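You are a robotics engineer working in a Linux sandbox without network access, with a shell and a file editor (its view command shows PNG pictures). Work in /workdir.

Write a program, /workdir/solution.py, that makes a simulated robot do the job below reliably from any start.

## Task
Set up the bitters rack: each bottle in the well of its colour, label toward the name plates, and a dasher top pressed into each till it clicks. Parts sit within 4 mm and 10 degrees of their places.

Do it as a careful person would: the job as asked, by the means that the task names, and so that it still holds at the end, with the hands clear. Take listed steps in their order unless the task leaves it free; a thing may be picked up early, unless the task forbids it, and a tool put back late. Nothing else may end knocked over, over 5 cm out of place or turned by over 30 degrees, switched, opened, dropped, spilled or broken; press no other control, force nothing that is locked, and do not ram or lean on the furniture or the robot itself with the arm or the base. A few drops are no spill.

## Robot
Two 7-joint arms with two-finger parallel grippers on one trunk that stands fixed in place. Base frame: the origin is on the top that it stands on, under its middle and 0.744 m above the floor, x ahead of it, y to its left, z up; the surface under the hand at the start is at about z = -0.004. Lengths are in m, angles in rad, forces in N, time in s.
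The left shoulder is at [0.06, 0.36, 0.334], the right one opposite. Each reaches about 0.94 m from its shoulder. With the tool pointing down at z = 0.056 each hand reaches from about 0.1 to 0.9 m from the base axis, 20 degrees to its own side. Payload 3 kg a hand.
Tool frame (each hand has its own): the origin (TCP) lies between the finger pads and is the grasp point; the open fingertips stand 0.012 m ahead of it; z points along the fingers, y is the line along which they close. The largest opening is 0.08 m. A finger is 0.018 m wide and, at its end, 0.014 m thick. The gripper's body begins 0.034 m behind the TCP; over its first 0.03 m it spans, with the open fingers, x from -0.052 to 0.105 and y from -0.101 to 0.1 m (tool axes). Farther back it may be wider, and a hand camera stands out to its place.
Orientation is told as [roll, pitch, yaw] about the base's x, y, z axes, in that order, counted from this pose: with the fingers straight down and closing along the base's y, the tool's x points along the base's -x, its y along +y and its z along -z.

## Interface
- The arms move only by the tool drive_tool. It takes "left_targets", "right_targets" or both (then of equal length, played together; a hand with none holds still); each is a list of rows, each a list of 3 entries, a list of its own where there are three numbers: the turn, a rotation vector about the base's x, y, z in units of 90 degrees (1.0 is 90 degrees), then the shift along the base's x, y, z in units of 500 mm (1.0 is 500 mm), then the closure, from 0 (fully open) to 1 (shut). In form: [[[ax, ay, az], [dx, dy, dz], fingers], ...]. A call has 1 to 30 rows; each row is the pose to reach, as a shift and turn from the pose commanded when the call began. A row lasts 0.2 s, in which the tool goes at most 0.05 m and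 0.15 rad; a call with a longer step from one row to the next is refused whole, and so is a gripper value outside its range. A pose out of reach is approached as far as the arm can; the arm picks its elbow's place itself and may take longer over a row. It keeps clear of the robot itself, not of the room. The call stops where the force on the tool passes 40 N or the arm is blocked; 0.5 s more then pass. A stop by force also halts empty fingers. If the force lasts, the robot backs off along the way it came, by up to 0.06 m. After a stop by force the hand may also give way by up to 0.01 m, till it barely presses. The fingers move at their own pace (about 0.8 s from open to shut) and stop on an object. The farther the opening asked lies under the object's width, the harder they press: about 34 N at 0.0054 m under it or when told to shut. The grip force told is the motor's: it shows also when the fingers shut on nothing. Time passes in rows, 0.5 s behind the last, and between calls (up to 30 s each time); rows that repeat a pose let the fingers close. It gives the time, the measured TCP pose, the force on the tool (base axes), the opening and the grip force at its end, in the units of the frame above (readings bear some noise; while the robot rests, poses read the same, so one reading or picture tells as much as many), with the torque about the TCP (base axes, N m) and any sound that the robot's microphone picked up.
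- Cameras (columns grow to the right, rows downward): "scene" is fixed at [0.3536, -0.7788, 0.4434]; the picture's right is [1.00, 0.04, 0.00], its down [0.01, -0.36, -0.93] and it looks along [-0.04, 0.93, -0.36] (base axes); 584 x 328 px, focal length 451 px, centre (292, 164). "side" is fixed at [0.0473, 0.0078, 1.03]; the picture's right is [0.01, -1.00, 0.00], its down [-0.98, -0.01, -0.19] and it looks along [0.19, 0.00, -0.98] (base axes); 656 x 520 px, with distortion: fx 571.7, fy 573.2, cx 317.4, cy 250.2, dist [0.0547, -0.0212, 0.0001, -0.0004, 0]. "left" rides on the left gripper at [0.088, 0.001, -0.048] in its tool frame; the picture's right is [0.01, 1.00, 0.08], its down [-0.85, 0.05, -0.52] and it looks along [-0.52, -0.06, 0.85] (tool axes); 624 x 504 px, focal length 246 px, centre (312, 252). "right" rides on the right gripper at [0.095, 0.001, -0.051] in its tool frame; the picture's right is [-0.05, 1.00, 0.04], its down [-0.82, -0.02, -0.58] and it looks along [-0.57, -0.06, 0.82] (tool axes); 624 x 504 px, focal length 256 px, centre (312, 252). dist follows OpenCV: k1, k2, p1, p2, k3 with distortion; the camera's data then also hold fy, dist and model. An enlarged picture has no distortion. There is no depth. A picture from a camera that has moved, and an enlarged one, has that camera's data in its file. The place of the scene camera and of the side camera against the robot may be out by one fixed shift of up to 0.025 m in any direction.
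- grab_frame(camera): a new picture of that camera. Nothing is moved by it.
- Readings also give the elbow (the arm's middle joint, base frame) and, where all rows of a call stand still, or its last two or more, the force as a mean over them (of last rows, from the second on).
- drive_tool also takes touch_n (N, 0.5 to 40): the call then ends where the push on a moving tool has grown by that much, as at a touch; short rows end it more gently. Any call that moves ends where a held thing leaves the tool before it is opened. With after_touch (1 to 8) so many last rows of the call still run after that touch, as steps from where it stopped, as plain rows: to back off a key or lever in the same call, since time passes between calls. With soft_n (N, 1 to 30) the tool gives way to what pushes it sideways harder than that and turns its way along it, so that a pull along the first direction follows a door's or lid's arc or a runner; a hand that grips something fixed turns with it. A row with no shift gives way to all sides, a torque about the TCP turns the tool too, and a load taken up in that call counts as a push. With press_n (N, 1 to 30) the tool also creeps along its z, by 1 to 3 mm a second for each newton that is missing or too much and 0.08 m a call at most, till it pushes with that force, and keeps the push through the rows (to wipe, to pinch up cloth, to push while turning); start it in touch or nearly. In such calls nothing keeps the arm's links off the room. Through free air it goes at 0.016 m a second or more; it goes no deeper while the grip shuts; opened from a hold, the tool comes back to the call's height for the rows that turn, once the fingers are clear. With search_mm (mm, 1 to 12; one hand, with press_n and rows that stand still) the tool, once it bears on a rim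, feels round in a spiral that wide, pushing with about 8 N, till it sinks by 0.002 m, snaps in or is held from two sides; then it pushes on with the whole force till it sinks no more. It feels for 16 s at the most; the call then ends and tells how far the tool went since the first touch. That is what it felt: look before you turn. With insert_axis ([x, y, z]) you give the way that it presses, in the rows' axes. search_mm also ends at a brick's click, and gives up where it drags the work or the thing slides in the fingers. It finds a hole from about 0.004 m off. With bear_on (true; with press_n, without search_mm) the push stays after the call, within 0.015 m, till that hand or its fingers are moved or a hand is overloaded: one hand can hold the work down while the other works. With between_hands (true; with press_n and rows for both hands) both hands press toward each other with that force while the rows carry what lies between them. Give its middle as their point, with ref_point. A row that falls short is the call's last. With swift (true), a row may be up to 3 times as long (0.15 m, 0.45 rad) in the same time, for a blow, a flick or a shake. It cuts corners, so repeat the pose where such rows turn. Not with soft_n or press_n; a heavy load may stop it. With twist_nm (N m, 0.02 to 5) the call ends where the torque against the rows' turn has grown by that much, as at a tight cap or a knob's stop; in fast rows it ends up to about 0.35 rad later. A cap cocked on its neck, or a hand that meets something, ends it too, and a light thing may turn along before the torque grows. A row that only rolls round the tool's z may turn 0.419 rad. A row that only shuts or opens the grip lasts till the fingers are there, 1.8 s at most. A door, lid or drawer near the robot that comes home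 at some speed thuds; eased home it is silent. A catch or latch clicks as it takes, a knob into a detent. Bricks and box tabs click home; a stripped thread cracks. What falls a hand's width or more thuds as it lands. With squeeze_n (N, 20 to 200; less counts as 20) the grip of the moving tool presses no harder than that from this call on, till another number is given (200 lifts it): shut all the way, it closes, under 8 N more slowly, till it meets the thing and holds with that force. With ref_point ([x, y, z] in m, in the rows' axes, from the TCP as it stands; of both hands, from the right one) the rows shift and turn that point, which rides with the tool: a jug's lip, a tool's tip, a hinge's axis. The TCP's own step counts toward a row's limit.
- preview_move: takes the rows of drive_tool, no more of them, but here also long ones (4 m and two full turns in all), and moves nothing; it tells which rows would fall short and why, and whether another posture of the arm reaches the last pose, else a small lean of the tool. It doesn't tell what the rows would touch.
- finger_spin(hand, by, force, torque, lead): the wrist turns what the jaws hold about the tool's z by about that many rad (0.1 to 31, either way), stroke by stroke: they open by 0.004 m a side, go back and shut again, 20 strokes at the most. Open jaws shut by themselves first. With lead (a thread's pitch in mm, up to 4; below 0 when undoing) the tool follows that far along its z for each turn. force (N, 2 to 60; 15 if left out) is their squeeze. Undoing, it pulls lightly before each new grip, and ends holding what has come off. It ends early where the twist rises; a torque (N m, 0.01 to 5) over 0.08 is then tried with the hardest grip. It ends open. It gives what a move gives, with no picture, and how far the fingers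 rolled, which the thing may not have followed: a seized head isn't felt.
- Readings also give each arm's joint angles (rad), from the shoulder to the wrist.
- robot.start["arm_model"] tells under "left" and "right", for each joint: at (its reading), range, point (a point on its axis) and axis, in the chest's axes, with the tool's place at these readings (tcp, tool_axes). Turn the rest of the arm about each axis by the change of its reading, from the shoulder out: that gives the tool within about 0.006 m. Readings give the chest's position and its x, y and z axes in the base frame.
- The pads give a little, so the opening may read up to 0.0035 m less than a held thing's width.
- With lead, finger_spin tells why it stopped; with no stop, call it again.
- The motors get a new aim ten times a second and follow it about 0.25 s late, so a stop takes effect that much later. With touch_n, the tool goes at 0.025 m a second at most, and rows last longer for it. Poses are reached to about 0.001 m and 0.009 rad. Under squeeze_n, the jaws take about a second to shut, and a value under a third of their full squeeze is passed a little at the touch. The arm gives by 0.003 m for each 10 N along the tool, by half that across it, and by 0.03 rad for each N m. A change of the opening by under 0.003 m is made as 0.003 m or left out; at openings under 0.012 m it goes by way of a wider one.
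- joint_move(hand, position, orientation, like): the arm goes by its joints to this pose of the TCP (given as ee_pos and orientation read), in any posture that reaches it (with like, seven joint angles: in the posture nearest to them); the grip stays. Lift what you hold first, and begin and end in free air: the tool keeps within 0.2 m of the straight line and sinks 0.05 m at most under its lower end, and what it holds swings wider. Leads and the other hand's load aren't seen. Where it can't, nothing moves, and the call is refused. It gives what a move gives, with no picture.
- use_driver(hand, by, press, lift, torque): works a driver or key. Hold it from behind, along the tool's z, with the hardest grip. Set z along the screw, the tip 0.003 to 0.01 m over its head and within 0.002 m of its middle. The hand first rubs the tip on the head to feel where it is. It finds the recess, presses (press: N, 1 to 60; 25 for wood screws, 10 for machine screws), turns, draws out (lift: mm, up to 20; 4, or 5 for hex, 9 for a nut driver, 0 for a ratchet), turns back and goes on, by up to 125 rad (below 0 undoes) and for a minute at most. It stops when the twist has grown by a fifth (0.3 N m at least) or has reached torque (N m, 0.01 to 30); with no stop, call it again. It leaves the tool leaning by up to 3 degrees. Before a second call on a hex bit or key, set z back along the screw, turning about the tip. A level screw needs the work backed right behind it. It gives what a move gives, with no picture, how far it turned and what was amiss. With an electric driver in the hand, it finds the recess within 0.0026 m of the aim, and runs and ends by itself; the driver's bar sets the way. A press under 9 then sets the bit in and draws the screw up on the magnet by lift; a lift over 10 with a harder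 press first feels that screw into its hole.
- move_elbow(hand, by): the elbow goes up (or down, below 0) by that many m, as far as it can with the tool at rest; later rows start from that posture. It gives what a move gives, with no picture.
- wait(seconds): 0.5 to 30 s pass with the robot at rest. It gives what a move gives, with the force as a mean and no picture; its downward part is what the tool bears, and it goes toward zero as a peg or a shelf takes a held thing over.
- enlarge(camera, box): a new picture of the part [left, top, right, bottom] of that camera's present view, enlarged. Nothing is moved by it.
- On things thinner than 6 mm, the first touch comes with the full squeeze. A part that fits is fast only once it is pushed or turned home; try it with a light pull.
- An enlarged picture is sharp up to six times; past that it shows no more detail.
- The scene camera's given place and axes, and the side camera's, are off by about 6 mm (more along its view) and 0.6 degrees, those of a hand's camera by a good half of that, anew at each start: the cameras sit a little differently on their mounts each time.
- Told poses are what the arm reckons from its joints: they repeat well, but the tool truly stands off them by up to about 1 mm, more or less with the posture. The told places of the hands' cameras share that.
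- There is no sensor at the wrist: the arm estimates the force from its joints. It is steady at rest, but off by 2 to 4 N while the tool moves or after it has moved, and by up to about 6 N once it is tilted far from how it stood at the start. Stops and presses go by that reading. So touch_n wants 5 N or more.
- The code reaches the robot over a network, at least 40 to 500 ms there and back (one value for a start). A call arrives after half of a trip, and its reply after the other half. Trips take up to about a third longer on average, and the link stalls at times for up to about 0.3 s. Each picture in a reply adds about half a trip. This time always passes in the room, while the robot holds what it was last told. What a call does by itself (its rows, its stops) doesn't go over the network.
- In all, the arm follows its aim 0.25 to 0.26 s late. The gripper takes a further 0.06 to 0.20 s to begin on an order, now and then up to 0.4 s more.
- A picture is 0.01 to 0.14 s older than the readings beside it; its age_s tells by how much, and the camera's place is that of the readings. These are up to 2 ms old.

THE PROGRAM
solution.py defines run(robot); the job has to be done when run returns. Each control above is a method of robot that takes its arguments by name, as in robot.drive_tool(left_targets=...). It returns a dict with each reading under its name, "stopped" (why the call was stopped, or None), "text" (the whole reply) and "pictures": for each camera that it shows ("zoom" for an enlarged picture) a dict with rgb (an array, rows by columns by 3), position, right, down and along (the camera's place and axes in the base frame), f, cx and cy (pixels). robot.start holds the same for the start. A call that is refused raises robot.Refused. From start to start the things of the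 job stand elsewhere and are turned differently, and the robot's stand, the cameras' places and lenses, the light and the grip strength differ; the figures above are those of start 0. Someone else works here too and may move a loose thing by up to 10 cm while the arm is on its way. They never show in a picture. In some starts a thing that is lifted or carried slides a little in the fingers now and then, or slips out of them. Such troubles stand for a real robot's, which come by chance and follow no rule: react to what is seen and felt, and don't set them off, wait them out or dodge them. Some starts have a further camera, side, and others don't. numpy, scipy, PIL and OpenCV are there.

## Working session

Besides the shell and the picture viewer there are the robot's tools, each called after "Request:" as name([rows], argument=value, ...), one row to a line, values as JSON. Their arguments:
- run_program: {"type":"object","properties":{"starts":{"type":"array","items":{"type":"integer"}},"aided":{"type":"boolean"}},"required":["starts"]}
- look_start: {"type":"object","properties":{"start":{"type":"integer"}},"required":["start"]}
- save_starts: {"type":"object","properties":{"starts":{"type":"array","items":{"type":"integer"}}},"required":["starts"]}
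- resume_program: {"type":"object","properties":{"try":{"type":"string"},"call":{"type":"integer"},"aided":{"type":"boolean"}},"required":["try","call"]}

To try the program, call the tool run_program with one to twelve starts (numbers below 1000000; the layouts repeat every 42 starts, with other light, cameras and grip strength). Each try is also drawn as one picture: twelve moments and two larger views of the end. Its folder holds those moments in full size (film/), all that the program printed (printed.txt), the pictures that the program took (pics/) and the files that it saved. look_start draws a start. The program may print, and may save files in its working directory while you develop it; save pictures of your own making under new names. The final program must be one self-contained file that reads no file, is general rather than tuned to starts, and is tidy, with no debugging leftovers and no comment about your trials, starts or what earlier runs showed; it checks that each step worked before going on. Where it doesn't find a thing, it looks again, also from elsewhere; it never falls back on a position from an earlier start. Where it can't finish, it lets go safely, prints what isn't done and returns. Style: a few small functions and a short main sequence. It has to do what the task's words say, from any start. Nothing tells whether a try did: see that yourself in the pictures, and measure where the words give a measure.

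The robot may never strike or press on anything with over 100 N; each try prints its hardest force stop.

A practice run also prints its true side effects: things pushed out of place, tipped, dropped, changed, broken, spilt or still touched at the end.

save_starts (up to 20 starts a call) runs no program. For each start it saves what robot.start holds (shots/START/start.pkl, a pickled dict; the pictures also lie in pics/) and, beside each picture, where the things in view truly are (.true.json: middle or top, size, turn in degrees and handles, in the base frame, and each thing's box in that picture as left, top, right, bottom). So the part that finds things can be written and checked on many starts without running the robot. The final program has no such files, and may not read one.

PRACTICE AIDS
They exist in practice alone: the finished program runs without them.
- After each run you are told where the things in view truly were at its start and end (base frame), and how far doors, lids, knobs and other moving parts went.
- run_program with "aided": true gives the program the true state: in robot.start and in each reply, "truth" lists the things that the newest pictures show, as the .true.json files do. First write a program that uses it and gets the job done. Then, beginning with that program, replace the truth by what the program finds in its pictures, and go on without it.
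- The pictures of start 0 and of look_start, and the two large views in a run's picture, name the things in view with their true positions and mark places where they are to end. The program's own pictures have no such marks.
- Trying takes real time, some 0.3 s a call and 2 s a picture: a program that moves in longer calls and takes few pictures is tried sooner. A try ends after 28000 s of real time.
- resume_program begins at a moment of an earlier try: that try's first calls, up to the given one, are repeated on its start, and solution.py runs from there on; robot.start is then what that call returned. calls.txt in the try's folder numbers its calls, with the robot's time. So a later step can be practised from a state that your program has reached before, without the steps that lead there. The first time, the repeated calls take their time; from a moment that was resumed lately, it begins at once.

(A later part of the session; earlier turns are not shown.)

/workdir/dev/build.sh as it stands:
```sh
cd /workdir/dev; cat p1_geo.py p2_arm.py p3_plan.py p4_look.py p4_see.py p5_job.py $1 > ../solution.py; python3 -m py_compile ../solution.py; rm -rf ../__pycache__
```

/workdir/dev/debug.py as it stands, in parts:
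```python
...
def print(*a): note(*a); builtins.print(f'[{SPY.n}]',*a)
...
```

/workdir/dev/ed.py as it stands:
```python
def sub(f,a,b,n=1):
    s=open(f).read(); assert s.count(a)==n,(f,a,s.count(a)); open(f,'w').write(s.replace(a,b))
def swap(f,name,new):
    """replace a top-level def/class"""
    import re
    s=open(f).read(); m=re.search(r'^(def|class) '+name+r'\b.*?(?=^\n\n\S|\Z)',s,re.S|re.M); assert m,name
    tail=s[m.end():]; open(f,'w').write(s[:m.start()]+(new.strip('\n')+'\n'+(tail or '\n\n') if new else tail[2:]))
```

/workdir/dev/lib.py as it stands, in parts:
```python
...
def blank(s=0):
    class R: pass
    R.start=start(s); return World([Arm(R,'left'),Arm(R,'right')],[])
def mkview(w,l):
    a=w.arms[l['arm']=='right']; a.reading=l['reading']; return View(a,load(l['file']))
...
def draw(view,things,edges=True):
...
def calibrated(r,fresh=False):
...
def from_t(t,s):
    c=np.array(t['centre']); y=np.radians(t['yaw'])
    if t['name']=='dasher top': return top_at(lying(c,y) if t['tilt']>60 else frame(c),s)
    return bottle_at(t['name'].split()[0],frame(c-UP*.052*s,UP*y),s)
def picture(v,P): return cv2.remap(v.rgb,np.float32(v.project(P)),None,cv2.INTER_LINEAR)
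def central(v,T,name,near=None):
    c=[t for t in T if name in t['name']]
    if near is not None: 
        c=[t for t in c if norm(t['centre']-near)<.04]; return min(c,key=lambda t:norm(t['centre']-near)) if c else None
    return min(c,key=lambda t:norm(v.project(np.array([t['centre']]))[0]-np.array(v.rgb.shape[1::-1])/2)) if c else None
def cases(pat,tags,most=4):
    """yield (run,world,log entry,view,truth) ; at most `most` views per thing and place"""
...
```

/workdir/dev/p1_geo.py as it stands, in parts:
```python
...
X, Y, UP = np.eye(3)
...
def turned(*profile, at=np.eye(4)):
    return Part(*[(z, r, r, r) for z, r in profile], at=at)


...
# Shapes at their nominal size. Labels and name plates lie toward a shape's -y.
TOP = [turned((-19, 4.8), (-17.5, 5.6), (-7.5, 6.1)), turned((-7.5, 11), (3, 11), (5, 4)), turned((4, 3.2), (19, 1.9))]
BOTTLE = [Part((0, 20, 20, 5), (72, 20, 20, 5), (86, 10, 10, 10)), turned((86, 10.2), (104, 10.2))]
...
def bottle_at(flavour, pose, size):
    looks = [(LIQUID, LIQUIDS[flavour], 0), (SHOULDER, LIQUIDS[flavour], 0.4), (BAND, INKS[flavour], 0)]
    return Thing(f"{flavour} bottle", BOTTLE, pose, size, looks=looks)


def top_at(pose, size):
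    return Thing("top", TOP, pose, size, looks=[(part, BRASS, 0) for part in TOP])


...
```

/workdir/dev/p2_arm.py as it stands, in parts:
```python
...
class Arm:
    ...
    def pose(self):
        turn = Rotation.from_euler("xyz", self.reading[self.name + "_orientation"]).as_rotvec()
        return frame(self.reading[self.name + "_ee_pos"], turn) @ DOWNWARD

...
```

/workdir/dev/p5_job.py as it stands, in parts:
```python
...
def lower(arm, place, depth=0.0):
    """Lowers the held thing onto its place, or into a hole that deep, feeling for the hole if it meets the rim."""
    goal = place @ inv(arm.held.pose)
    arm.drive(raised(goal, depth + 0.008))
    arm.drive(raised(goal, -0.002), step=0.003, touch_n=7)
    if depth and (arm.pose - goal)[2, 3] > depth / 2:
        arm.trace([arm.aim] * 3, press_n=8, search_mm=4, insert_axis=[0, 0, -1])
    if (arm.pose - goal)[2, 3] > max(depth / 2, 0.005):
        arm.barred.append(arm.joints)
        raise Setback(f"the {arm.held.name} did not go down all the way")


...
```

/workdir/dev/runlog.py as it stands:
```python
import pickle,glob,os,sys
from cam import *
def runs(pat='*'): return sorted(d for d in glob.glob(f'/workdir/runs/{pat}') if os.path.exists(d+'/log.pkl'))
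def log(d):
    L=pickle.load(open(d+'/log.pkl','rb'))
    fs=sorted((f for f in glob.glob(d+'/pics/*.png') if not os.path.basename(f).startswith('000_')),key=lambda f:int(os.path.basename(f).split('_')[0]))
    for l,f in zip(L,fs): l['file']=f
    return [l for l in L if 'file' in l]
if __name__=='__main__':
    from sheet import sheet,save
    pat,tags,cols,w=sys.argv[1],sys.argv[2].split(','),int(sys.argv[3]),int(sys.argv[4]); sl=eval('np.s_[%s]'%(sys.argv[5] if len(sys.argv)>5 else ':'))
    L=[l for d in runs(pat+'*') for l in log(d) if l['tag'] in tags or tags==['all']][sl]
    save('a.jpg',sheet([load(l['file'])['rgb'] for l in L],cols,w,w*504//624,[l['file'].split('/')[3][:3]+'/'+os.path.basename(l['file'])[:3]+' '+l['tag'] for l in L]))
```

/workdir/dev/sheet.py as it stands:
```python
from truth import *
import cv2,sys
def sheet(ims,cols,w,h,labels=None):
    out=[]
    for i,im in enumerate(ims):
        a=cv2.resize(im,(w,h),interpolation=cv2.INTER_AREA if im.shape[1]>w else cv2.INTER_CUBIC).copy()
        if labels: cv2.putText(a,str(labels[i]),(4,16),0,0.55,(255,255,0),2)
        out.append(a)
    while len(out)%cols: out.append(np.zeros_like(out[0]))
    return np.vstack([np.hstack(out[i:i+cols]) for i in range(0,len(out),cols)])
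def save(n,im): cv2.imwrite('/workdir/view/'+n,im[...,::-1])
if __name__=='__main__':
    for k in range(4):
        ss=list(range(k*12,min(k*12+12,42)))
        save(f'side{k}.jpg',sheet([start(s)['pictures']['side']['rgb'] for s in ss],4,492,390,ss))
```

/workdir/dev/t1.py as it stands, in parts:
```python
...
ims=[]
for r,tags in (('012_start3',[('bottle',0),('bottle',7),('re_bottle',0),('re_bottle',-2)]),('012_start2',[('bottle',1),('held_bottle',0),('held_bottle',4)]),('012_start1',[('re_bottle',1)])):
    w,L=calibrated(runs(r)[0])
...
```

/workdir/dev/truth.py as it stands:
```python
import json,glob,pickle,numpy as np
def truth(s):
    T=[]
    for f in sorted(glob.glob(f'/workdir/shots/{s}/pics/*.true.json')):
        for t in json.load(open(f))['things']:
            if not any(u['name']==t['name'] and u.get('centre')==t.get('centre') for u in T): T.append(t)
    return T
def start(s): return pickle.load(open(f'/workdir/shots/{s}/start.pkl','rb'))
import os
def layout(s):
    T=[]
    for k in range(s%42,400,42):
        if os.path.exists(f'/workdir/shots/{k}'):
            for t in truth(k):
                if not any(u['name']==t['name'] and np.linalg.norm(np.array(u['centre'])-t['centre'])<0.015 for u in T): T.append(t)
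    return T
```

View /workdir/view/a.jpg

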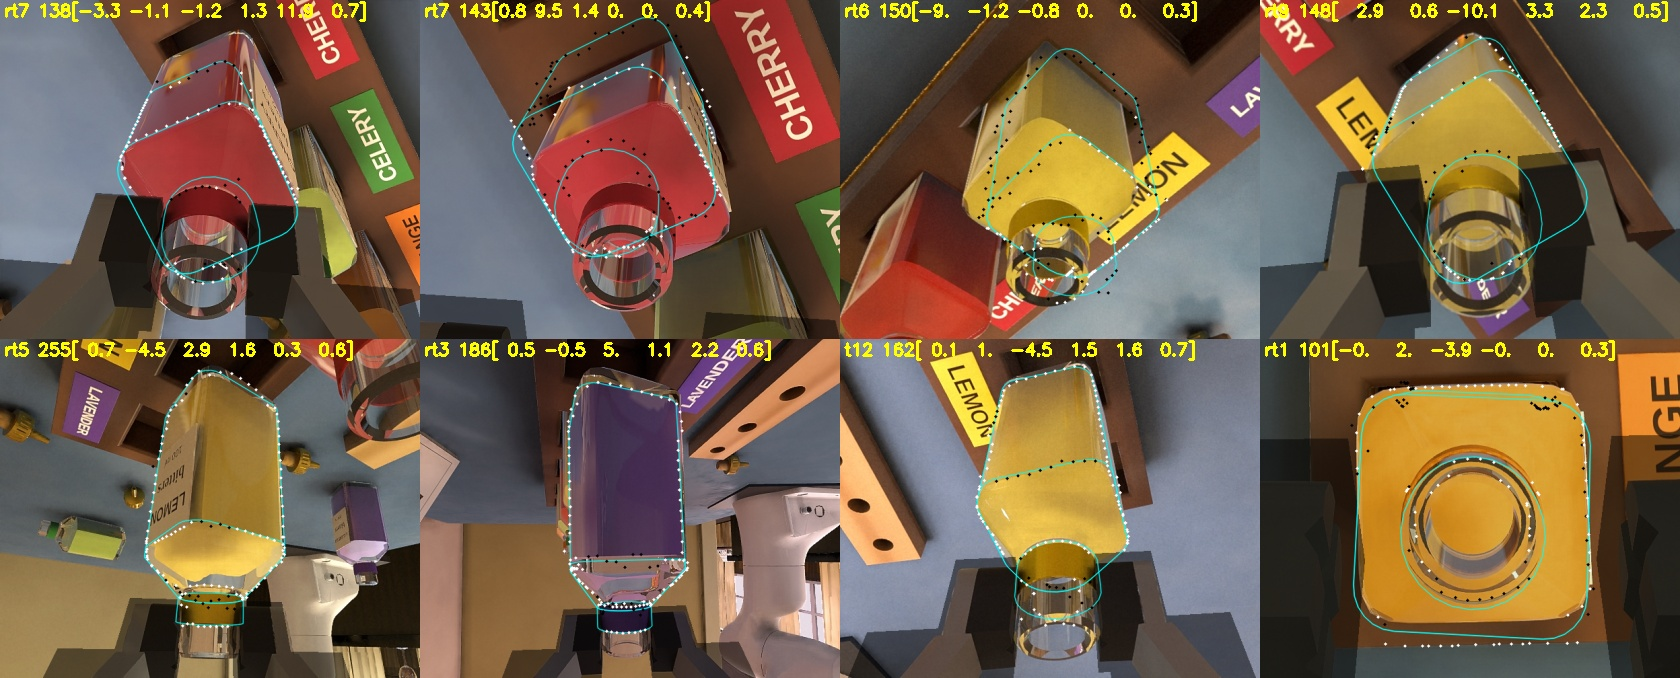

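```bash
cd /workdir/dev; cat > e5.py <<'E'
from lib import *
import re
for r in sum((runs(p+'*') for p in sys.argv[1].split(',')),[]):
    L=log(r); ev=open(r+'/events.txt').read().split('\n')
    for i,l in enumerate(L):
        if l['tag']!='held_bottle': continue
        name,p0,p1,sc=l['fits'][0]; u=central(None,l['truth'],name.split()[0],p1[:3]@[0,0,.052,1]); k=[t for t in l['truth'] if 'rack' in t['name']]
        if u is None or not L[i-1]['fits']: continue
        nxt=[e for e in ev if e and l['call']<int(e[1:e.index(']')])<=l['call']+3]; out='FAIL' if any('did not go' in e for e in nxt) else 'search' if any('first touch' in e for e in nxt) else ''
        y=lambda P:np.degrees(np.arctan2(P[1,0],P[0,0])); e=(y(p1)-u['yaw']+45)%90-45; e0=(y(p0)-u['yaw']+45)%90-45; tl=np.degrees(np.arccos(min(1,p1[2,2])))
        if out or abs(e)>4 or abs(tl-u['tilt'])>3: print(r[-7:],l['call'],name[:6],'yawerr %.1f (prior %.1f) tilt %.1f true %.0f'%(e,e0,tl,u['tilt']),((p1[:3]@[0,0,.052,1]-u['centre'])*1000).round(1),'w%.1f'%(l['reading'][l['arm']+'_width']*1000),out)
E
OMP_NUM_THREADS=1 python3 e5.py 014,015; sed -n 76,82p ../runs/015_start4/calls.txt; sed -n 207,211p ../runs/015_start8/calls.txt; grep -h "held_bottle" ../runs/015*/events.txt | wc -l
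```

```text
_start3 159 lemon  yawerr -0.6 (prior -5.2) tilt 2.1 true 0 [-2.8 -3.2  3.3] w18.9 search
_start0 73 orange yawerr 1.0 (prior -0.2) tilt 8.9 true 0 [1.6 0.8 4.2] w19.8 search
_start0 129 cherry yawerr -3.1 (prior -2.3) tilt 1.9 true 0 [-0.5  2.8  1.5] w19.8 search
_start0 186 lavend yawerr 0.8 (prior 1.9) tilt 1.2 true 0 [-1.3  2.7  0.1] w19.8 search
_start1 197 lavend yawerr -1.2 (prior -2.6) tilt 1.5 true 0 [ 3.6 -2.5 -1.8] w20.5 search
start10 193 lavend yawerr 0.8 (prior 0.8) tilt 1.3 true 0 [ 0.   2.  -0.3] w19.2 search
start11 94 orange yawerr 2.0 (prior 0.7) tilt 3.9 true 0 [0.3 2.8 2.5] w19.4 
start11 121 celery yawerr -2.6 (prior 2.8) tilt 3.0 true 0 [2.4 3.4 4. ] w19.2 search
start11 176 lemon  yawerr -0.0 (prior -4.2) tilt 2.0 true 0 [-2.4 -3.4  4. ] w19.4 search
start12 111 celery yawerr 1.6 (prior -3.9) tilt 2.9 true 0 [ 0.  -1.5  0.4] w20.2 search
start12 184 lavend yawerr -1.3 (prior -1.0) tilt 1.0 true 0 [1.7 3.1 4.1] w20.2 search
_start2 185 cherry yawerr -1.5 (prior -1.2) tilt 1.7 true 0 [-0.4  1.   4.6] w19.2 search
_start2 543 lavend yawerr -1.7 (prior -6.4) tilt 0.4 true 0 [-1.7 -3.9  4.4] w18.5 search
_start4 77 orange yawerr -0.5 (prior -1.9) tilt 1.4 true 0 [5.3 1.1 2.4] w18.4 FAIL
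_start4 139 orange yawerr -0.8 (prior -1.9) tilt 1.1 true 0 [5.7 0.9 1.9] w18.4 FAIL
_start4 203 orange yawerr -1.4 (prior -1.8) tilt 0.6 true 0 [5.5 1.6 2.4] w18.4 FAIL
_start4 333 lemon  yawerr -0.8 (prior -0.2) tilt 0.3 true 0 [0.5 3.2 2.1] w18.9 search
_start4 363 lavend yawerr -0.2 (prior 0.8) tilt 0.7 true 0 [ 2.  -3.7  2.5] w18.6 search
_start5 255 lemon  yawerr 0.7 (prior 4.0) tilt 0.4 true 1 [ 1.2 -6.1  0.3] w19.0 search
_start5 288 lavend yawerr -0.7 (prior 1.2) tilt 2.3 true 0 [-2.3 -1.8 -1. ] w19.6 search
_start6 172 lavend yawerr 0.6 (prior 5.3) tilt 1.3 true 2 [ 1.6 -2.7 -0.1] w18.5 search
_start7 162 lemon  yawerr 0.1 (prior -0.3) tilt 0.9 true 0 [-1.9 -2.1 -1.7] w19.7 search
_start8 132 cherry yawerr -1.1 (prior 0.1) tilt 2.2 true 0 [-0.6 -3.2  2.7] w19.2 search
_start8 207 lavend yawerr -1.7 (prior -0.8) tilt 1.1 true 0 [-2.9  1.   1.2] w19.2 FAIL
_start8 268 lavend yawerr 0.5 (prior 0.2) tilt 0.8 true 0 [ 1.1 -2.3  2.7] w19.2 search
_start9 148 lemon  yawerr 0.1 (prior -5.6) tilt 0.6 true 0 [1.8 1.6 1.6] w18.5 search
76 191.7 s enlarge
77 192.3 s enlarge
78 194.0 s drive_tool
79 195.9 s drive_tool
80 213.4 s drive_tool
81 216.0 s drive_tool
82 217.7 s joint_move
207 497.7 s enlarge
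208 499.0 s drive_tool
209 501.0 s drive_tool
210 518.4 s drive_tool
211 521.0 s drive_tool
61
```

```bash
cd /workdir/dev; cat > e6.py <<'E'
from lib import *
for r in sum((runs(p+'*') for p in sys.argv[1].split(',')),[]):
    L=log(r); ev=open(r+'/events.txt').read().split('\n'); w=blank()
    for i,l in enumerate(L):
        if l['tag']!='held_top': continue
        name,p0,p1,sc=l['fits'][0]; u=central(None,l['truth'],'dasher top',p1[:3,3]); a=w.arms[l['arm']=='right']; a.reading=l['reading']; R=a.pose[:3,:3]
        if u is None: print(r[-7:],l['call'],'no truth',sc); continue
        nxt=[e for e in ev if e and l['call']<=int(e[1:e.index(']')])<=l['call']+3]; out='FAIL' if any('Looking' in e for e in nxt) else 'search' if any('first touch' in e for e in nxt) else ''
        tl=lambda P:np.degrees(np.arccos(min(1,P[2,2]))); be=np.zeros(3)
        if len(l['fits'])>1:
            n2,q0,q1,s2=l['fits'][1]; b=central(None,l['truth'],n2.split()[0],q1[:3]@[0,0,.052,1])
            if b: be=(q1[:3,3]-b['centre'])*[1,1,0]*1000
        e=(p1[:3,3]-u['centre'])*1000
        if out or abs(tl(p1)-u['tilt'])>4 or abs(tl(p0)-u['tilt'])>4 or norm((e-be)[:2])>2 or sc<.5: print(r[-7:],l['call'],'sc %.2f tilt prior %.0f fit %.0f true %.0f'%(sc,tl(p0),tl(p1),u['tilt']),'true-prior(tool)',((u['centre']-p0[:3,3])@R*1000).round(1),'err',e.round(1),'neck err',be[:2].round(1),'w%.1f'%(a.width*1000),'hand %.0f'%np.degrees(np.arccos(-R[2,2])),out)
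E
OMP_NUM_THREADS=1 python3 e6.py 014,015;  grep -h "held_top top" ../runs/015*/events.txt | wc -l; OMP_NUM_THREADS=1 python3 e2.py 014,015 held_top
```

```text
_start3 246 sc 0.52 tilt prior 0 fit 11 true 1 true-prior(tool) [-1.  -0.2  1.9] err [ 0.5 -2.1  0.3] neck err [0.1 0.1] w20.5 hand 45 search
_start3 349 sc 0.32 tilt prior 0 fit 6 true 26 true-prior(tool) [-0.2  0.1 -0.5] err [-0.2 -4.5  0.3] neck err [-0.   1.1] w20.5 hand 62 FAIL
_start3 393 sc 0.62 tilt prior 0 fit 1 true 1 true-prior(tool) [-0.6  0.4  0.5] err [ 0.6 -0.9 -0.8] neck err [-0.9  1. ] w20.5 hand 62 search
_start3 432 sc 0.73 tilt prior 0 fit 1 true 2 true-prior(tool) [-1.1 -0.2  0.7] err [ 1.9 -1.9 -0.8] neck err [ 0.2 -0.4] w20.5 hand 45 
_start0 209 sc 0.64 tilt prior 0 fit 1 true 1 true-prior(tool) [-1.  -1.1  0.1] err [-0.5 -1.5 -1.1] neck err [-0.7  1.7] w20.5 hand 62 search
_start0 282 sc 0.31 tilt prior 0 fit 6 true 1 true-prior(tool) [-1.3 -0.2  1.4] err [2.1 4.6 2.5] neck err [0.1 0.8] w20.5 hand 45 FAIL
_start0 335 sc 0.39 tilt prior 0 fit 2 true 1 true-prior(tool) [-0.6 -1.   0.8] err [ 0.8  2.3 -0. ] neck err [-0.4  1.4] w20.5 hand 45 
_start0 402 sc 0.65 tilt prior 0 fit 1 true 1 true-prior(tool) [-1.2 -0.1  1.3] err [-2.6  0.7 -0.6] neck err [-0.4  0.1] w20.5 hand 45 search
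_start0 443 sc 0.65 tilt prior 0 fit 1 true 1 true-prior(tool) [-1.   0.1  1.1] err [-3.5  0.1 -0.3] neck err [-0.2  0.3] w20.5 hand 45 
_start1 68 sc 0.73 tilt prior 90 fit 91 true 91 true-prior(tool) [-1.7  0.5  2.5] err [ 1.4 -2.1  2.4] neck err [0. 0.] w21.2 hand 10 
_start1 217 sc 0.65 tilt prior 0 fit 1 true 1 true-prior(tool) [-1.9  0.4  0.8] err [ 2.5 -2.1 -1.7] neck err [ 0.3 -0.9] w21.3 hand 45 
_start1 255 sc 0.48 tilt prior 0 fit 2 true 1 true-prior(tool) [-1.1  0.7  1.4] err [ 0.9 -0.9 -0.4] neck err [ 1.2 -2.5] w21.2 hand 62 search
_start1 275 sc 0.71 tilt prior 90 fit 90 true 92 true-prior(tool) [-1.4  2.4  0.7] err [-1.9  1.3  1.8] neck err [0. 0.] w38.6 hand 20 
_start1 312 sc 0.72 tilt prior 90 fit 93 true 92 true-prior(tool) [-1.   3.1  1. ] err [-3.5  1.7  1.7] neck err [0. 0.] w38.7 hand 0 
_start1 332 sc 0.70 tilt prior 0 fit 1 true 1 true-prior(tool) [-1.7  0.   1.8] err [ 2.8 -0.9 -0.1] neck err [ 0.1 -0.3] w21.3 hand 45 
start10 262 sc 0.44 tilt prior 0 fit 1 true 1 true-prior(tool) [ 0.8 -0.4  1.8] err [-0.4  1.8 -1.1] neck err [-0.7 -1.1] w20.8 hand 62 search
start10 286 sc 0.51 tilt prior 0 fit 9 true 11 true-prior(tool) [-1.3 -0.7  2.6] err [-0.7 -1.9 -0.8] neck err [-1.9  0.4] w20.8 hand 62 
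start11 72 sc 0.72 tilt prior 90 fit 92 true 92 true-prior(tool) [-0.7 -3.1  1.6] err [-3.4 -0.2  2.9] neck err [0. 0.] w36.3 hand 0 
start12 64 sc 0.72 tilt prior 90 fit 89 true 91 true-prior(tool) [-0.5  2.1  1. ] err [-1.4  1.5  2.4] neck err [0. 0.] w38.6 hand 20 
start12 206 sc 0.71 tilt prior 0 fit 0 true 1 true-prior(tool) [-1.7 -0.4  1.5] err [ 2.  -2.2 -0.9] neck err [-0.5  0.3] w21.3 hand 45 
start12 503 sc 0.59 tilt prior 0 fit 1 true 1 true-prior(tool) [-1.1 -1.1  1.6] err [ 0.5 -2.7 -0.9] neck err [-0.7  0.1] w21.0 hand 62 
_start2 585 sc 0.64 tilt prior 0 fit 1 true 1 true-prior(tool) [-0.8  0.   1.3] err [1.2 2.2 0.1] neck err [ 0.1 -2.8] w19.7 hand 62 search
_start4 382 sc 0.64 tilt prior 0 fit 1 true 1 true-prior(tool) [-0.2 -0.4  0.5] err [ 1.2  1.9 -0.5] neck err [-0.7 -1.2] w19.8 hand 45 search
_start4 462 sc 0.58 tilt prior 0 fit 1 true 1 true-prior(tool) [-1.  -0.6  1.2] err [ 3.2  0.9 -0.7] neck err [-2.3 -0.5] w19.8 hand 45 search
_start4 484 sc 0.70 tilt prior 90 fit 91 true 92 true-prior(tool) [-1.5  2.3  1.7] err [-4.7  0.5  2.6] neck err [0. 0.] w36.5 hand 15 
_start4 504 sc 0.59 tilt prior 0 fit 1 true 1 true-prior(tool) [ 0.2 -1.1  0.4] err [-2.1 -1.  -0.5] neck err [1.  0.5] w19.8 hand 45 search
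_start5 67 sc 0.62 tilt prior 90 fit 95 true 91 true-prior(tool) [-2.1  0.1  1.6] err [1.2 3.  0.6] neck err [0. 0.] w20.5 hand 0 
_start6 193 sc 0.69 tilt prior 0 fit 1 true 1 true-prior(tool) [-1.3 -0.4  0.4] err [ 1.6 -2.5 -0.9] neck err [-1.5  0.5] w19.9 hand 45 search
_start6 213 sc 0.28 tilt prior 0 fit 0 true 1 true-prior(tool) [-2.   0.8 -0.2] err [ 1.  -0.4 -1.9] neck err [0. 0.] w19.9 hand 62 FAIL
_start6 263 sc 0.30 tilt prior 0 fit 0 true 1 true-prior(tool) [-0.7 -0.   0.3] err [ 0.2 -0.5 -0.5] neck err [0. 0.] w20.0 hand 62 FAIL
_start6 312 sc 0.53 tilt prior 0 fit 3 true 1 true-prior(tool) [-1.2 -0.1  0.3] err [-0.4 -1.5 -0.6] neck err [-1.7  1.2] w20.0 hand 62 
_start6 400 sc 0.73 tilt prior 90 fit 91 true 90 true-prior(tool) [-2.4 -2.2  5.7] err [-4.4 -0.8  2.7] neck err [0. 0.] w36.1 hand 10 
_start6 419 sc 0.67 tilt prior 0 fit 5 true 1 true-prior(tool) [ 0.7 -0.1  2.7] err [ 2.9 -1.1 -0.7] neck err [-1.7 -0.6] w19.9 hand 45 
_start6 469 sc 0.49 tilt prior 90 fit 92 true 91 true-prior(tool) [-0.   3.5  1. ] err [-1.8  1.2  0.7] neck err [0. 0.] w21.8 hand 15 
_start6 488 sc 0.57 tilt prior 0 fit 8 true 10 true-prior(tool) [ 1.7 -0.2  4.3] err [ 3.1 -1.2 -1.3] neck err [-0.8  0.3] w19.6 hand 45 
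_start7 442 sc 0.74 tilt prior 90 fit 91 true 91 true-prior(tool) [-1.6  3.6  1.3] err [3.3 1.5 0.3] neck err [0. 0.] w38.1 hand 15 
_start7 463 sc 0.66 tilt prior 0 fit 1 true 1 true-prior(tool) [-2.1  0.7 -0.3] err [-1.7 -0.6 -1.7] neck err [ 1.5 -0.1] w21.0 hand 45 
_start9 232 sc 0.68 tilt prior 0 fit 9 true 1 true-prior(tool) [-1.3  0.5  2. ] err [ 2.1 -4.2  0.4] neck err [ 0.4 -0.4] w20.0 hand 45 
_start9 314 sc 0.50 tilt prior 0 fit 2 true 1 true-prior(tool) [-0.6  0.5  2.5] err [ 1.  -3.5  1. ] neck err [ 0.3 -0. ] w20.2 hand 45 search
66
held_top 75 med|e| [ 1.05  1.15 13.24  0.89  0.64  0.66  0.1 ] p90 [ 2.91  2.78 82.49  2.52  2.14] max [  4.38   4.54 169.84   3.81  19.75] mean [ 0.1  -0.43  1.69  0.33  0.05] minscore [0.29 0.29 0.31 0.32 0.39]
```

View /workdir/view/a.jpg

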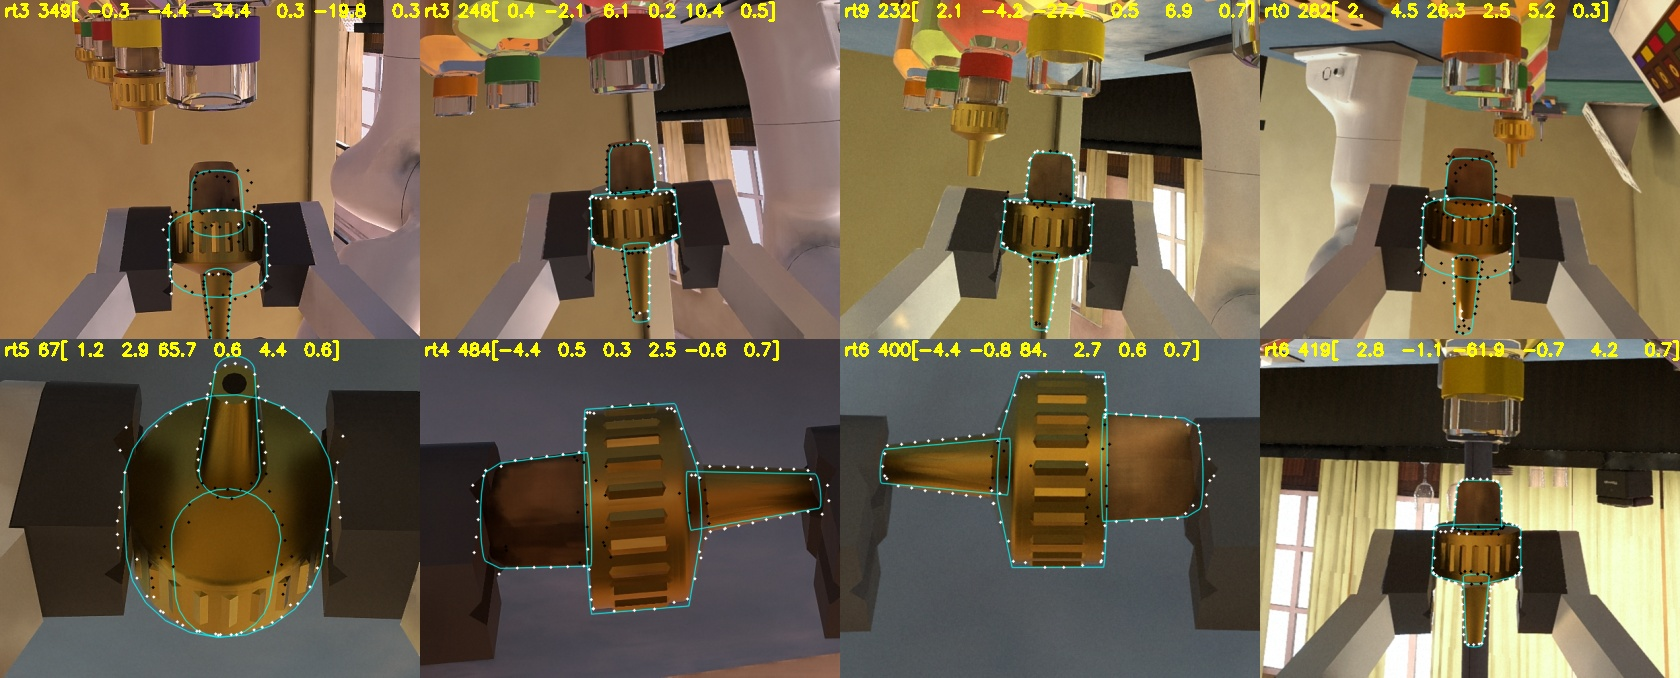

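```bash
cd /workdir/dev; cat > e7.py <<'E'
from lib import *
from truth import truth
from collections import Counter
c=Counter()
for s in range(60):
    for u in truth(s):
        if 'top' in u['name'] or 'bottle' in u['name']: c[u['name'][-6:],u['tilt']]+=1
print(c); seen=set()
for r in runs('01[245]*'):
    for l in log(r):
        if l['tag'].startswith('held') : continue
        for u in l['truth'] or []:
            k=(r[-10:],u['name'][:8],tuple(u['centre']),u['tilt'])
            if (('top' in u['name'] and u['centre'][2]<.1 and abs(u['tilt']-90)>3) or ('bottle' in u['name'] and u['tilt']>3)) and k not in seen: seen.add(k); print(k,l['call'],u['yaw'])
E
OMP_NUM_THREADS=1 python3 e7.py; cat > v2.py <<'E'
from lib import *
ims=[];lab=[]
for r,w,l,v,u in cases(sys.argv[1],sys.argv[2]):
    if u['tilt']>2: continue
    t=from_t(u,w.size); e=v.told[:3,3]-t.place; a=np.cross(UP,e); a/=norm(a)
    if abs(e[2])/norm(e)>.3: continue
    g=np.mgrid[24:-36:-.125,-16:16:.125]/1000*w.size; im=picture(v,t.place+g[0][...,None]*UP+g[1][...,None]*a); im=np.uint8(255*(im/255)**.6)
    for z in range(20,-36,-5): cv2.line(im,(0,(24-z)*8),(10 if z else 30,(24-z)*8),(0,255,255))
    for x in range(-15,16,5): cv2.line(im,((16+x)*8,0),((16+x)*8,10),(0,255,255))
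    ims.append(im); lab.append('%.0f'%np.degrees(np.arcsin(e[2]/norm(e))))
    if len(ims)>=6: break
save('a.jpg',sheet(ims,6,256,480,lab))
E
OMP_NUM_THREADS=1 python3 v2.py 015_start6,015_start7,015_start1 held_top
```

```text
Counter({('bottle', 0): 300, ('er top', 91): 299})
('012_start3', 'lemon bi', (0.404, 0.027, 0.106), 6) 265 -111.0
('012_start3', 'lemon bi', (0.404, 0.028, 0.106), 6) 266 -111.0
('014_start3', 'dasher t', (0.352, -0.372, 0.009), 62) 315 38.0
('014_start3', 'dasher t', (0.353, -0.372, 0.009), 62) 320 38.0
('015_start2', 'orange b', (0.483, -0.073, 0.099), 15) 132 91.0
('015_start5', 'celery b', (0.466, 0.285, 0.021), 90) 115 74.0
('015_start8', 'lemon bi', (0.493, 0.467, 0.022), 90) 156 -63.0
```

View /workdir/view/a.jpg

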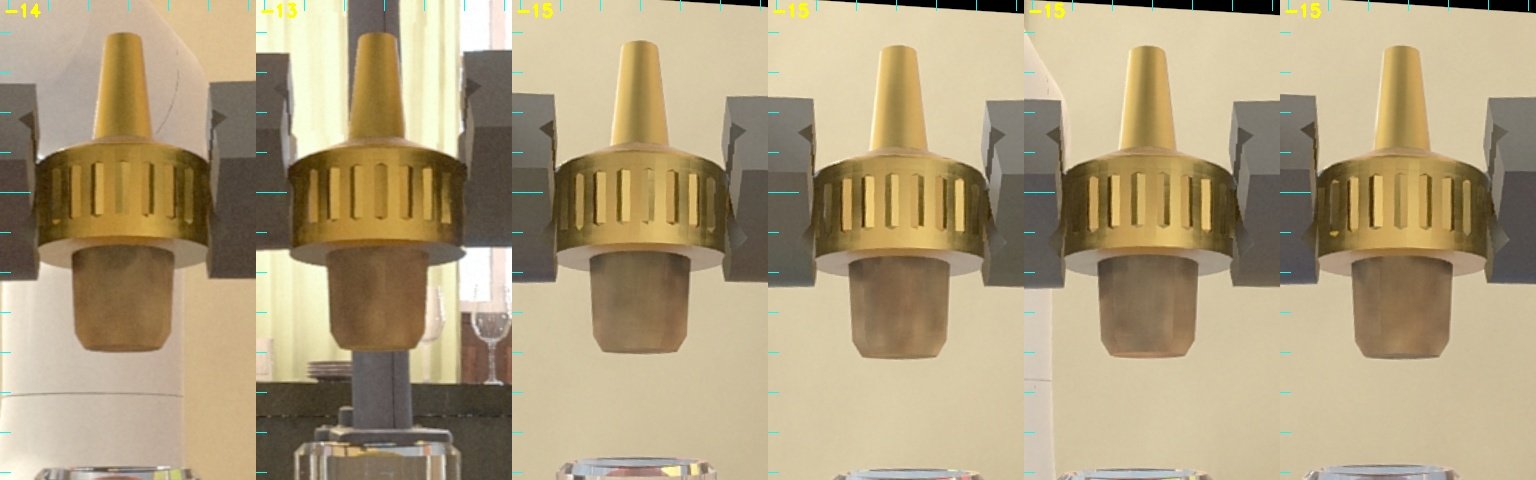

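```bash
cd /workdir/dev
python3 - <<'E'
from ed import *
sub('p1_geo.py','TOP = [turned((-19, 4.8), (-17.5, 5.6), (-7.5, 6.1)), turned((-7.5, 11), (3, 11), (5, 4)), turned((4, 3.2), (19, 1.9))]','TOP = [turned((-19, 5), (-17.5, 6), (-7.5, 6.4)), turned((-7.5, 10.8), (3, 10.8), (5.5, 4)), turned((4.5, 3.6), (19, 2.2))]')
E
cd ../runs; f(){ awk -F'[][]' -v a=$2 -v b=$3 '$2>=a && $2<=b' 015_start$1/events.txt | grep -v "chart_table\|locate top top" | cut -c1-210; }; echo 12; f 12 50 72;  f 12 211 315; echo 7; f 7 226 260; f 7 335 346; f 7 500 507
```

```text
12
[52] plan top [0.495 0.083 0.009] right [0.54 0.74 0.2  1.73 0.22 0.88 0.88]
[56] locate re_top top 0.72 [-0.6  0.4  0. ] [0.  0.  0.3]
[60] fetch top r c12.8 w38.6 tilt 20
[64] locate held_top top 0.72 [-0.7  3.5  1.3] [2.3 6.5 1.7]
[66] lower [0.5, 0.4, 0.8]
[72] locate bottle orange bottle 0.61 [ 0.9 -0.2  0. ] [ 0.   0.  37.8]
[211] locate put_top top 0.78 [ 0.7 -0.9  2.1] [ 0.2 -0.4 -0. ]
[211] plan top [ 0.121 -0.248  0.009] left [0.57 0.84 0.74 2.03 0.58 0.49 1.05]
[218] locate re_top top 0.72 [-0.4 -0.4  0. ] [0.  0.  0.1]
[220] ! drive_tool left  {'s far as the arm can': "row 7 (row 7: the arm would meet the robot's body; short by 0.005 m and 0.0 rad)"}
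[222] Looking again: the fingers did not get round the top.
[250] plan top [ 0.121 -0.248  0.009] right [ 0.96  0.16 -0.17  2.93  0.34  0.85 -0.01]
[253] locate re_top top 0.73 [ 0.2 -0.1  0. ] [ 0.  -0.   0.1]
[255] ! drive_tool right  {'s far as the arm can': "row 8 (row 8: the arm would meet the robot's body; short by 0.006 m and 0.0 rad)"}
[257] Looking again: the fingers did not get round the top.
[285] plan top [ 0.121 -0.248  0.009] left [-2.51 -0.81 -2.46  2.02  0.67  0.52  0.99]
[287] Looking again: the left arm has no clear way.
[311] plan top [ 0.121 -0.248  0.009] left [-2.51 -0.81 -2.46  2.02  0.67  0.52  0.99]
[313] Looking again: the left arm has no clear way.
7
[226] locate held_top top 0.68 [ 0.  -0.1 -0.6] [-0.5 -0.4 -0.3]
[226] locate held_top celery bottle 0.94 [ 0.7  0.1 -1.4] [-0.  0. -0.]
[228] lower [0.2, 0.3, 0.5]
[231] locate put_top top 0.71 [ 1.  -0.4  1.3] [ 0.3 -0.5 -0. ]
[231] plan top [0.12  0.157 0.006] left [ 2.23  0.46 -0.12  2.74  2.28 -0.41 -3.12]
[234] Looking again: the left arm has no clear way.
[256] plan top [0.119 0.157 0.006] left [ 2.08  0.45  0.03  2.76  2.17 -0.46 -3.  ]
[257] Looking again: the left arm has no clear way.
[337] locate held_top top 0.66 [-0.1 -0.  -0.9] [0.3 0.5 0.3]
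[337] locate held_top orange bottle 0.87 [-1.2 -1.1 -1.7] [0. 0. 0.]
[339] lower [0.5, -0.3, 0.7]
[342] locate put_top top 0.73 [ 0.6 -0.3  1.9] [ 0.1 -0.2 -0. ]
[342] plan top [0.119 0.157 0.006] left [ 1.94  0.45  0.17  2.78  2.08 -0.5  -2.91]
[345] Looking again: the left arm has no clear way.
[501] ! drive_tool left  {'heard': 'snap'}
[503] locate press_top top 0.42 [-0.9  0.9  0. ] [-0.  0.  0.]
[503] press_top lemon
[506] locate press_top top 0.25 [0. 0. 0.] [0. 0. 0.]
[506] Looking again: the top is not where it was.
```

```bash
cd /workdir/runs; f(){ awk -F'[][]' -v a=$2 -v b=$3 '$2>=a && $2<=b' 015_start$1/events.txt | grep -v "chart_table\|locate top top" | cut -c1-210; }; echo 2; f 2 60 75; f 2 640 665; echo 10; f 10 218 225; f 10 296 304; f 10 420 426; echo 0; f 0 338 348; echo 11; f 11 182 242; cd ../dev; cat > pic.py <<'E'
from lib import *
# pic.py cols w run:call,call ... (draws the logged fits)
ims=[];lab=[]
for a in sys.argv[3:]:
    r,c=a.split(':'); r=r.split('/'); w,L=calibrated(f'/workdir/runs/{int(r[0]):03d}_start{r[1]}')
    for l in L:
        if str(l['call']) in c.split(','):
            T=[replace(w.rack,pose=P) if n=='rack' else top_at(P,w.size) if n=='top' else bottle_at(n.split()[0],P,w.size) for n,_,P,_ in l['fits']]
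            ims.append(draw(mkview(w,l),T,False)); lab.append(f"{r[1]}:{l['call']} {l['tag']} "+' '.join('%.2f'%f[3] for f in l['fits']))
W=int(sys.argv[2]); save('a.jpg',sheet(ims,int(sys.argv[1]),W,W*504//624,lab))
E
cat > ev.sh <<'E'
awk -F'[][]' -v a=$3 -v b=$4 '$2>=a && $2<=b' /workdir/runs/0$1_start$2/events.txt | grep -v "${5:-chart_table\|locate top top}" | cut -c1-210
E
OMP_NUM_THREADS=1 python3 pic.py 4 420 15/11:196,241 15/7:506 15/10:224,425 15/0:347 15/8:182 15/5:144
```

```text
2
[64] locate bottle orange bottle 0.65 [ 0.3 -7.7  0. ] [ 0.   0.  10.5]
[64] plan orange bottle [ 0.056  0.224 -0.008] right [ 0.48  0.7   1.09  2.23 -1.72  0.63  1.59]
[70] locate re_bottle orange bottle 0.59 [-3.1 -0.2  0. ] [ 0.   0.  -0.1]
[74] fetch orange r c7.0 w19.0 tilt 30
[74] Looking again: the right arm has no clear way.
[643] locate held_top top 0.63 [-0.3 -0.2 -0.4] [0.6 0.7 0.6]
[643] locate held_top orange bottle 0.95 [-2.3 -0.1 -2. ] [-0. -0.  0.]
[645] lower [0.0, 0.2, 1.2]
[648] locate put_top top 0.75 [ 0.2 -0.8  1.6] [ 0.2 -0.1  0. ]
[648] plan top [0.333 0.034 0.003] right [ 0.6   0.62  0.49  2.03 -0.61  1.08 -0.14]
[654] locate re_top top 0.76 [-1.1  1.9  0. ] [0.  0.  0.1]
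[658] fetch top r c17.2 w19.7 tilt 28
[661] REFUSED joint_move it found no way there; nothing moved [ 1.8   0.39 -0.99  2.4  -2.04  0.51 -3.46] [1.97, -0.646, -0.96, 2.423, -1.745, 1.15, 1.803]
[661] REFUSED drive_tool row 1 steps farther than a row can; nothing moved 0 None
[661] Looking again: row 1 steps farther than a row can; nothing moved.
10
[219] locate put_top top 0.72 [ 0.3 -0.4  1.8] [ 0.1 -0.1  0. ]
[219] plan top [0.461 0.358 0.008] left [-0.17  0.46 -0.12  2.32  0.81  1.06  0.32]
[224] locate re_top top 0.00 [0. 0. 0.] [0. 0. 0.]
[224] Looking again: the top is not where it was.
[298] locate re_top top 0.69 [0.5 1.1 0. ] [0.  0.  0.1]
[302] fetch top l c11.7 w20.8 tilt 28
[303] REFUSED joint_move it found no way there; nothing moved [ 1.86  0.32 -0.97  2.42 -2.22  0.51 -3.42] [1.847, -0.564, -0.836, 2.431, -1.703, 0.915, 1.742]
[303] REFUSED drive_tool row 1 steps farther than a row can; nothing moved 0 None
[303] Looking again: row 1 steps farther than a row can; nothing moved.
[421] locate press_top top 0.35 [-0.4 -2.1  0. ] [0. 0. 0.]
[423] ! drive_tool right  {'heard': 'snap'}
[425] locate press_top top 0.29 [0. 0. 0.] [0. 0. 0.]
[425] Looking again: the top is not where it was.
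0
[340] locate put_top top 0.56 [0.2 0.7 2.3] [-0.3  0.   0. ]
[340] plan top [ 0.285 -0.062  0.008] right [ 0.57  0.24  0.48  2.68 -1.43  0.62 -0.46]
[347] locate re_top top 0.00 [0. 0. 0.] [0. 0. 0.]
[347] Looking again: the top is not where it was.
11
[182] locate put_bottle lemon bottle 0.44 [-2.1 -2.3  0. ] [0. 0. 0.]
[188] locate bottle lavender bottle 0.53 [0.3 0.8 0. ] [ 0.  0. 54.]
[192] locate bottle lavender bottle 0.53 [ 1.6 -0.5  0. ] [ 0.   0.  -2.1]
[194] locate bottle lavender bottle 0.52 [-0.1  0.2  0. ] [0. 0. 1.]
[196] locate bottle lavender bottle 0.52 [0.2 0.1 0. ] [ 0.  0. -0.]
[196] Looking again: the lavender bottle is not where it seemed to be.
[236] locate bottle lavender bottle 0.50 [0.2 5.2 0. ] [ 0.   0.  54.3]
[238] locate bottle lavender bottle 0.52 [ 1.4 -1.2  0. ] [ 0.   0.  -1.3]
[240] locate bottle lavender bottle 0.53 [0.2 0.6 0. ] [ 0.   0.  -0.4]
[241] locate bottle lavender bottle 0.53 [ 0. -0.  0.] [0. 0. 0.]
[241] Looking again: the lavender bottle is not where it seemed to be.
```

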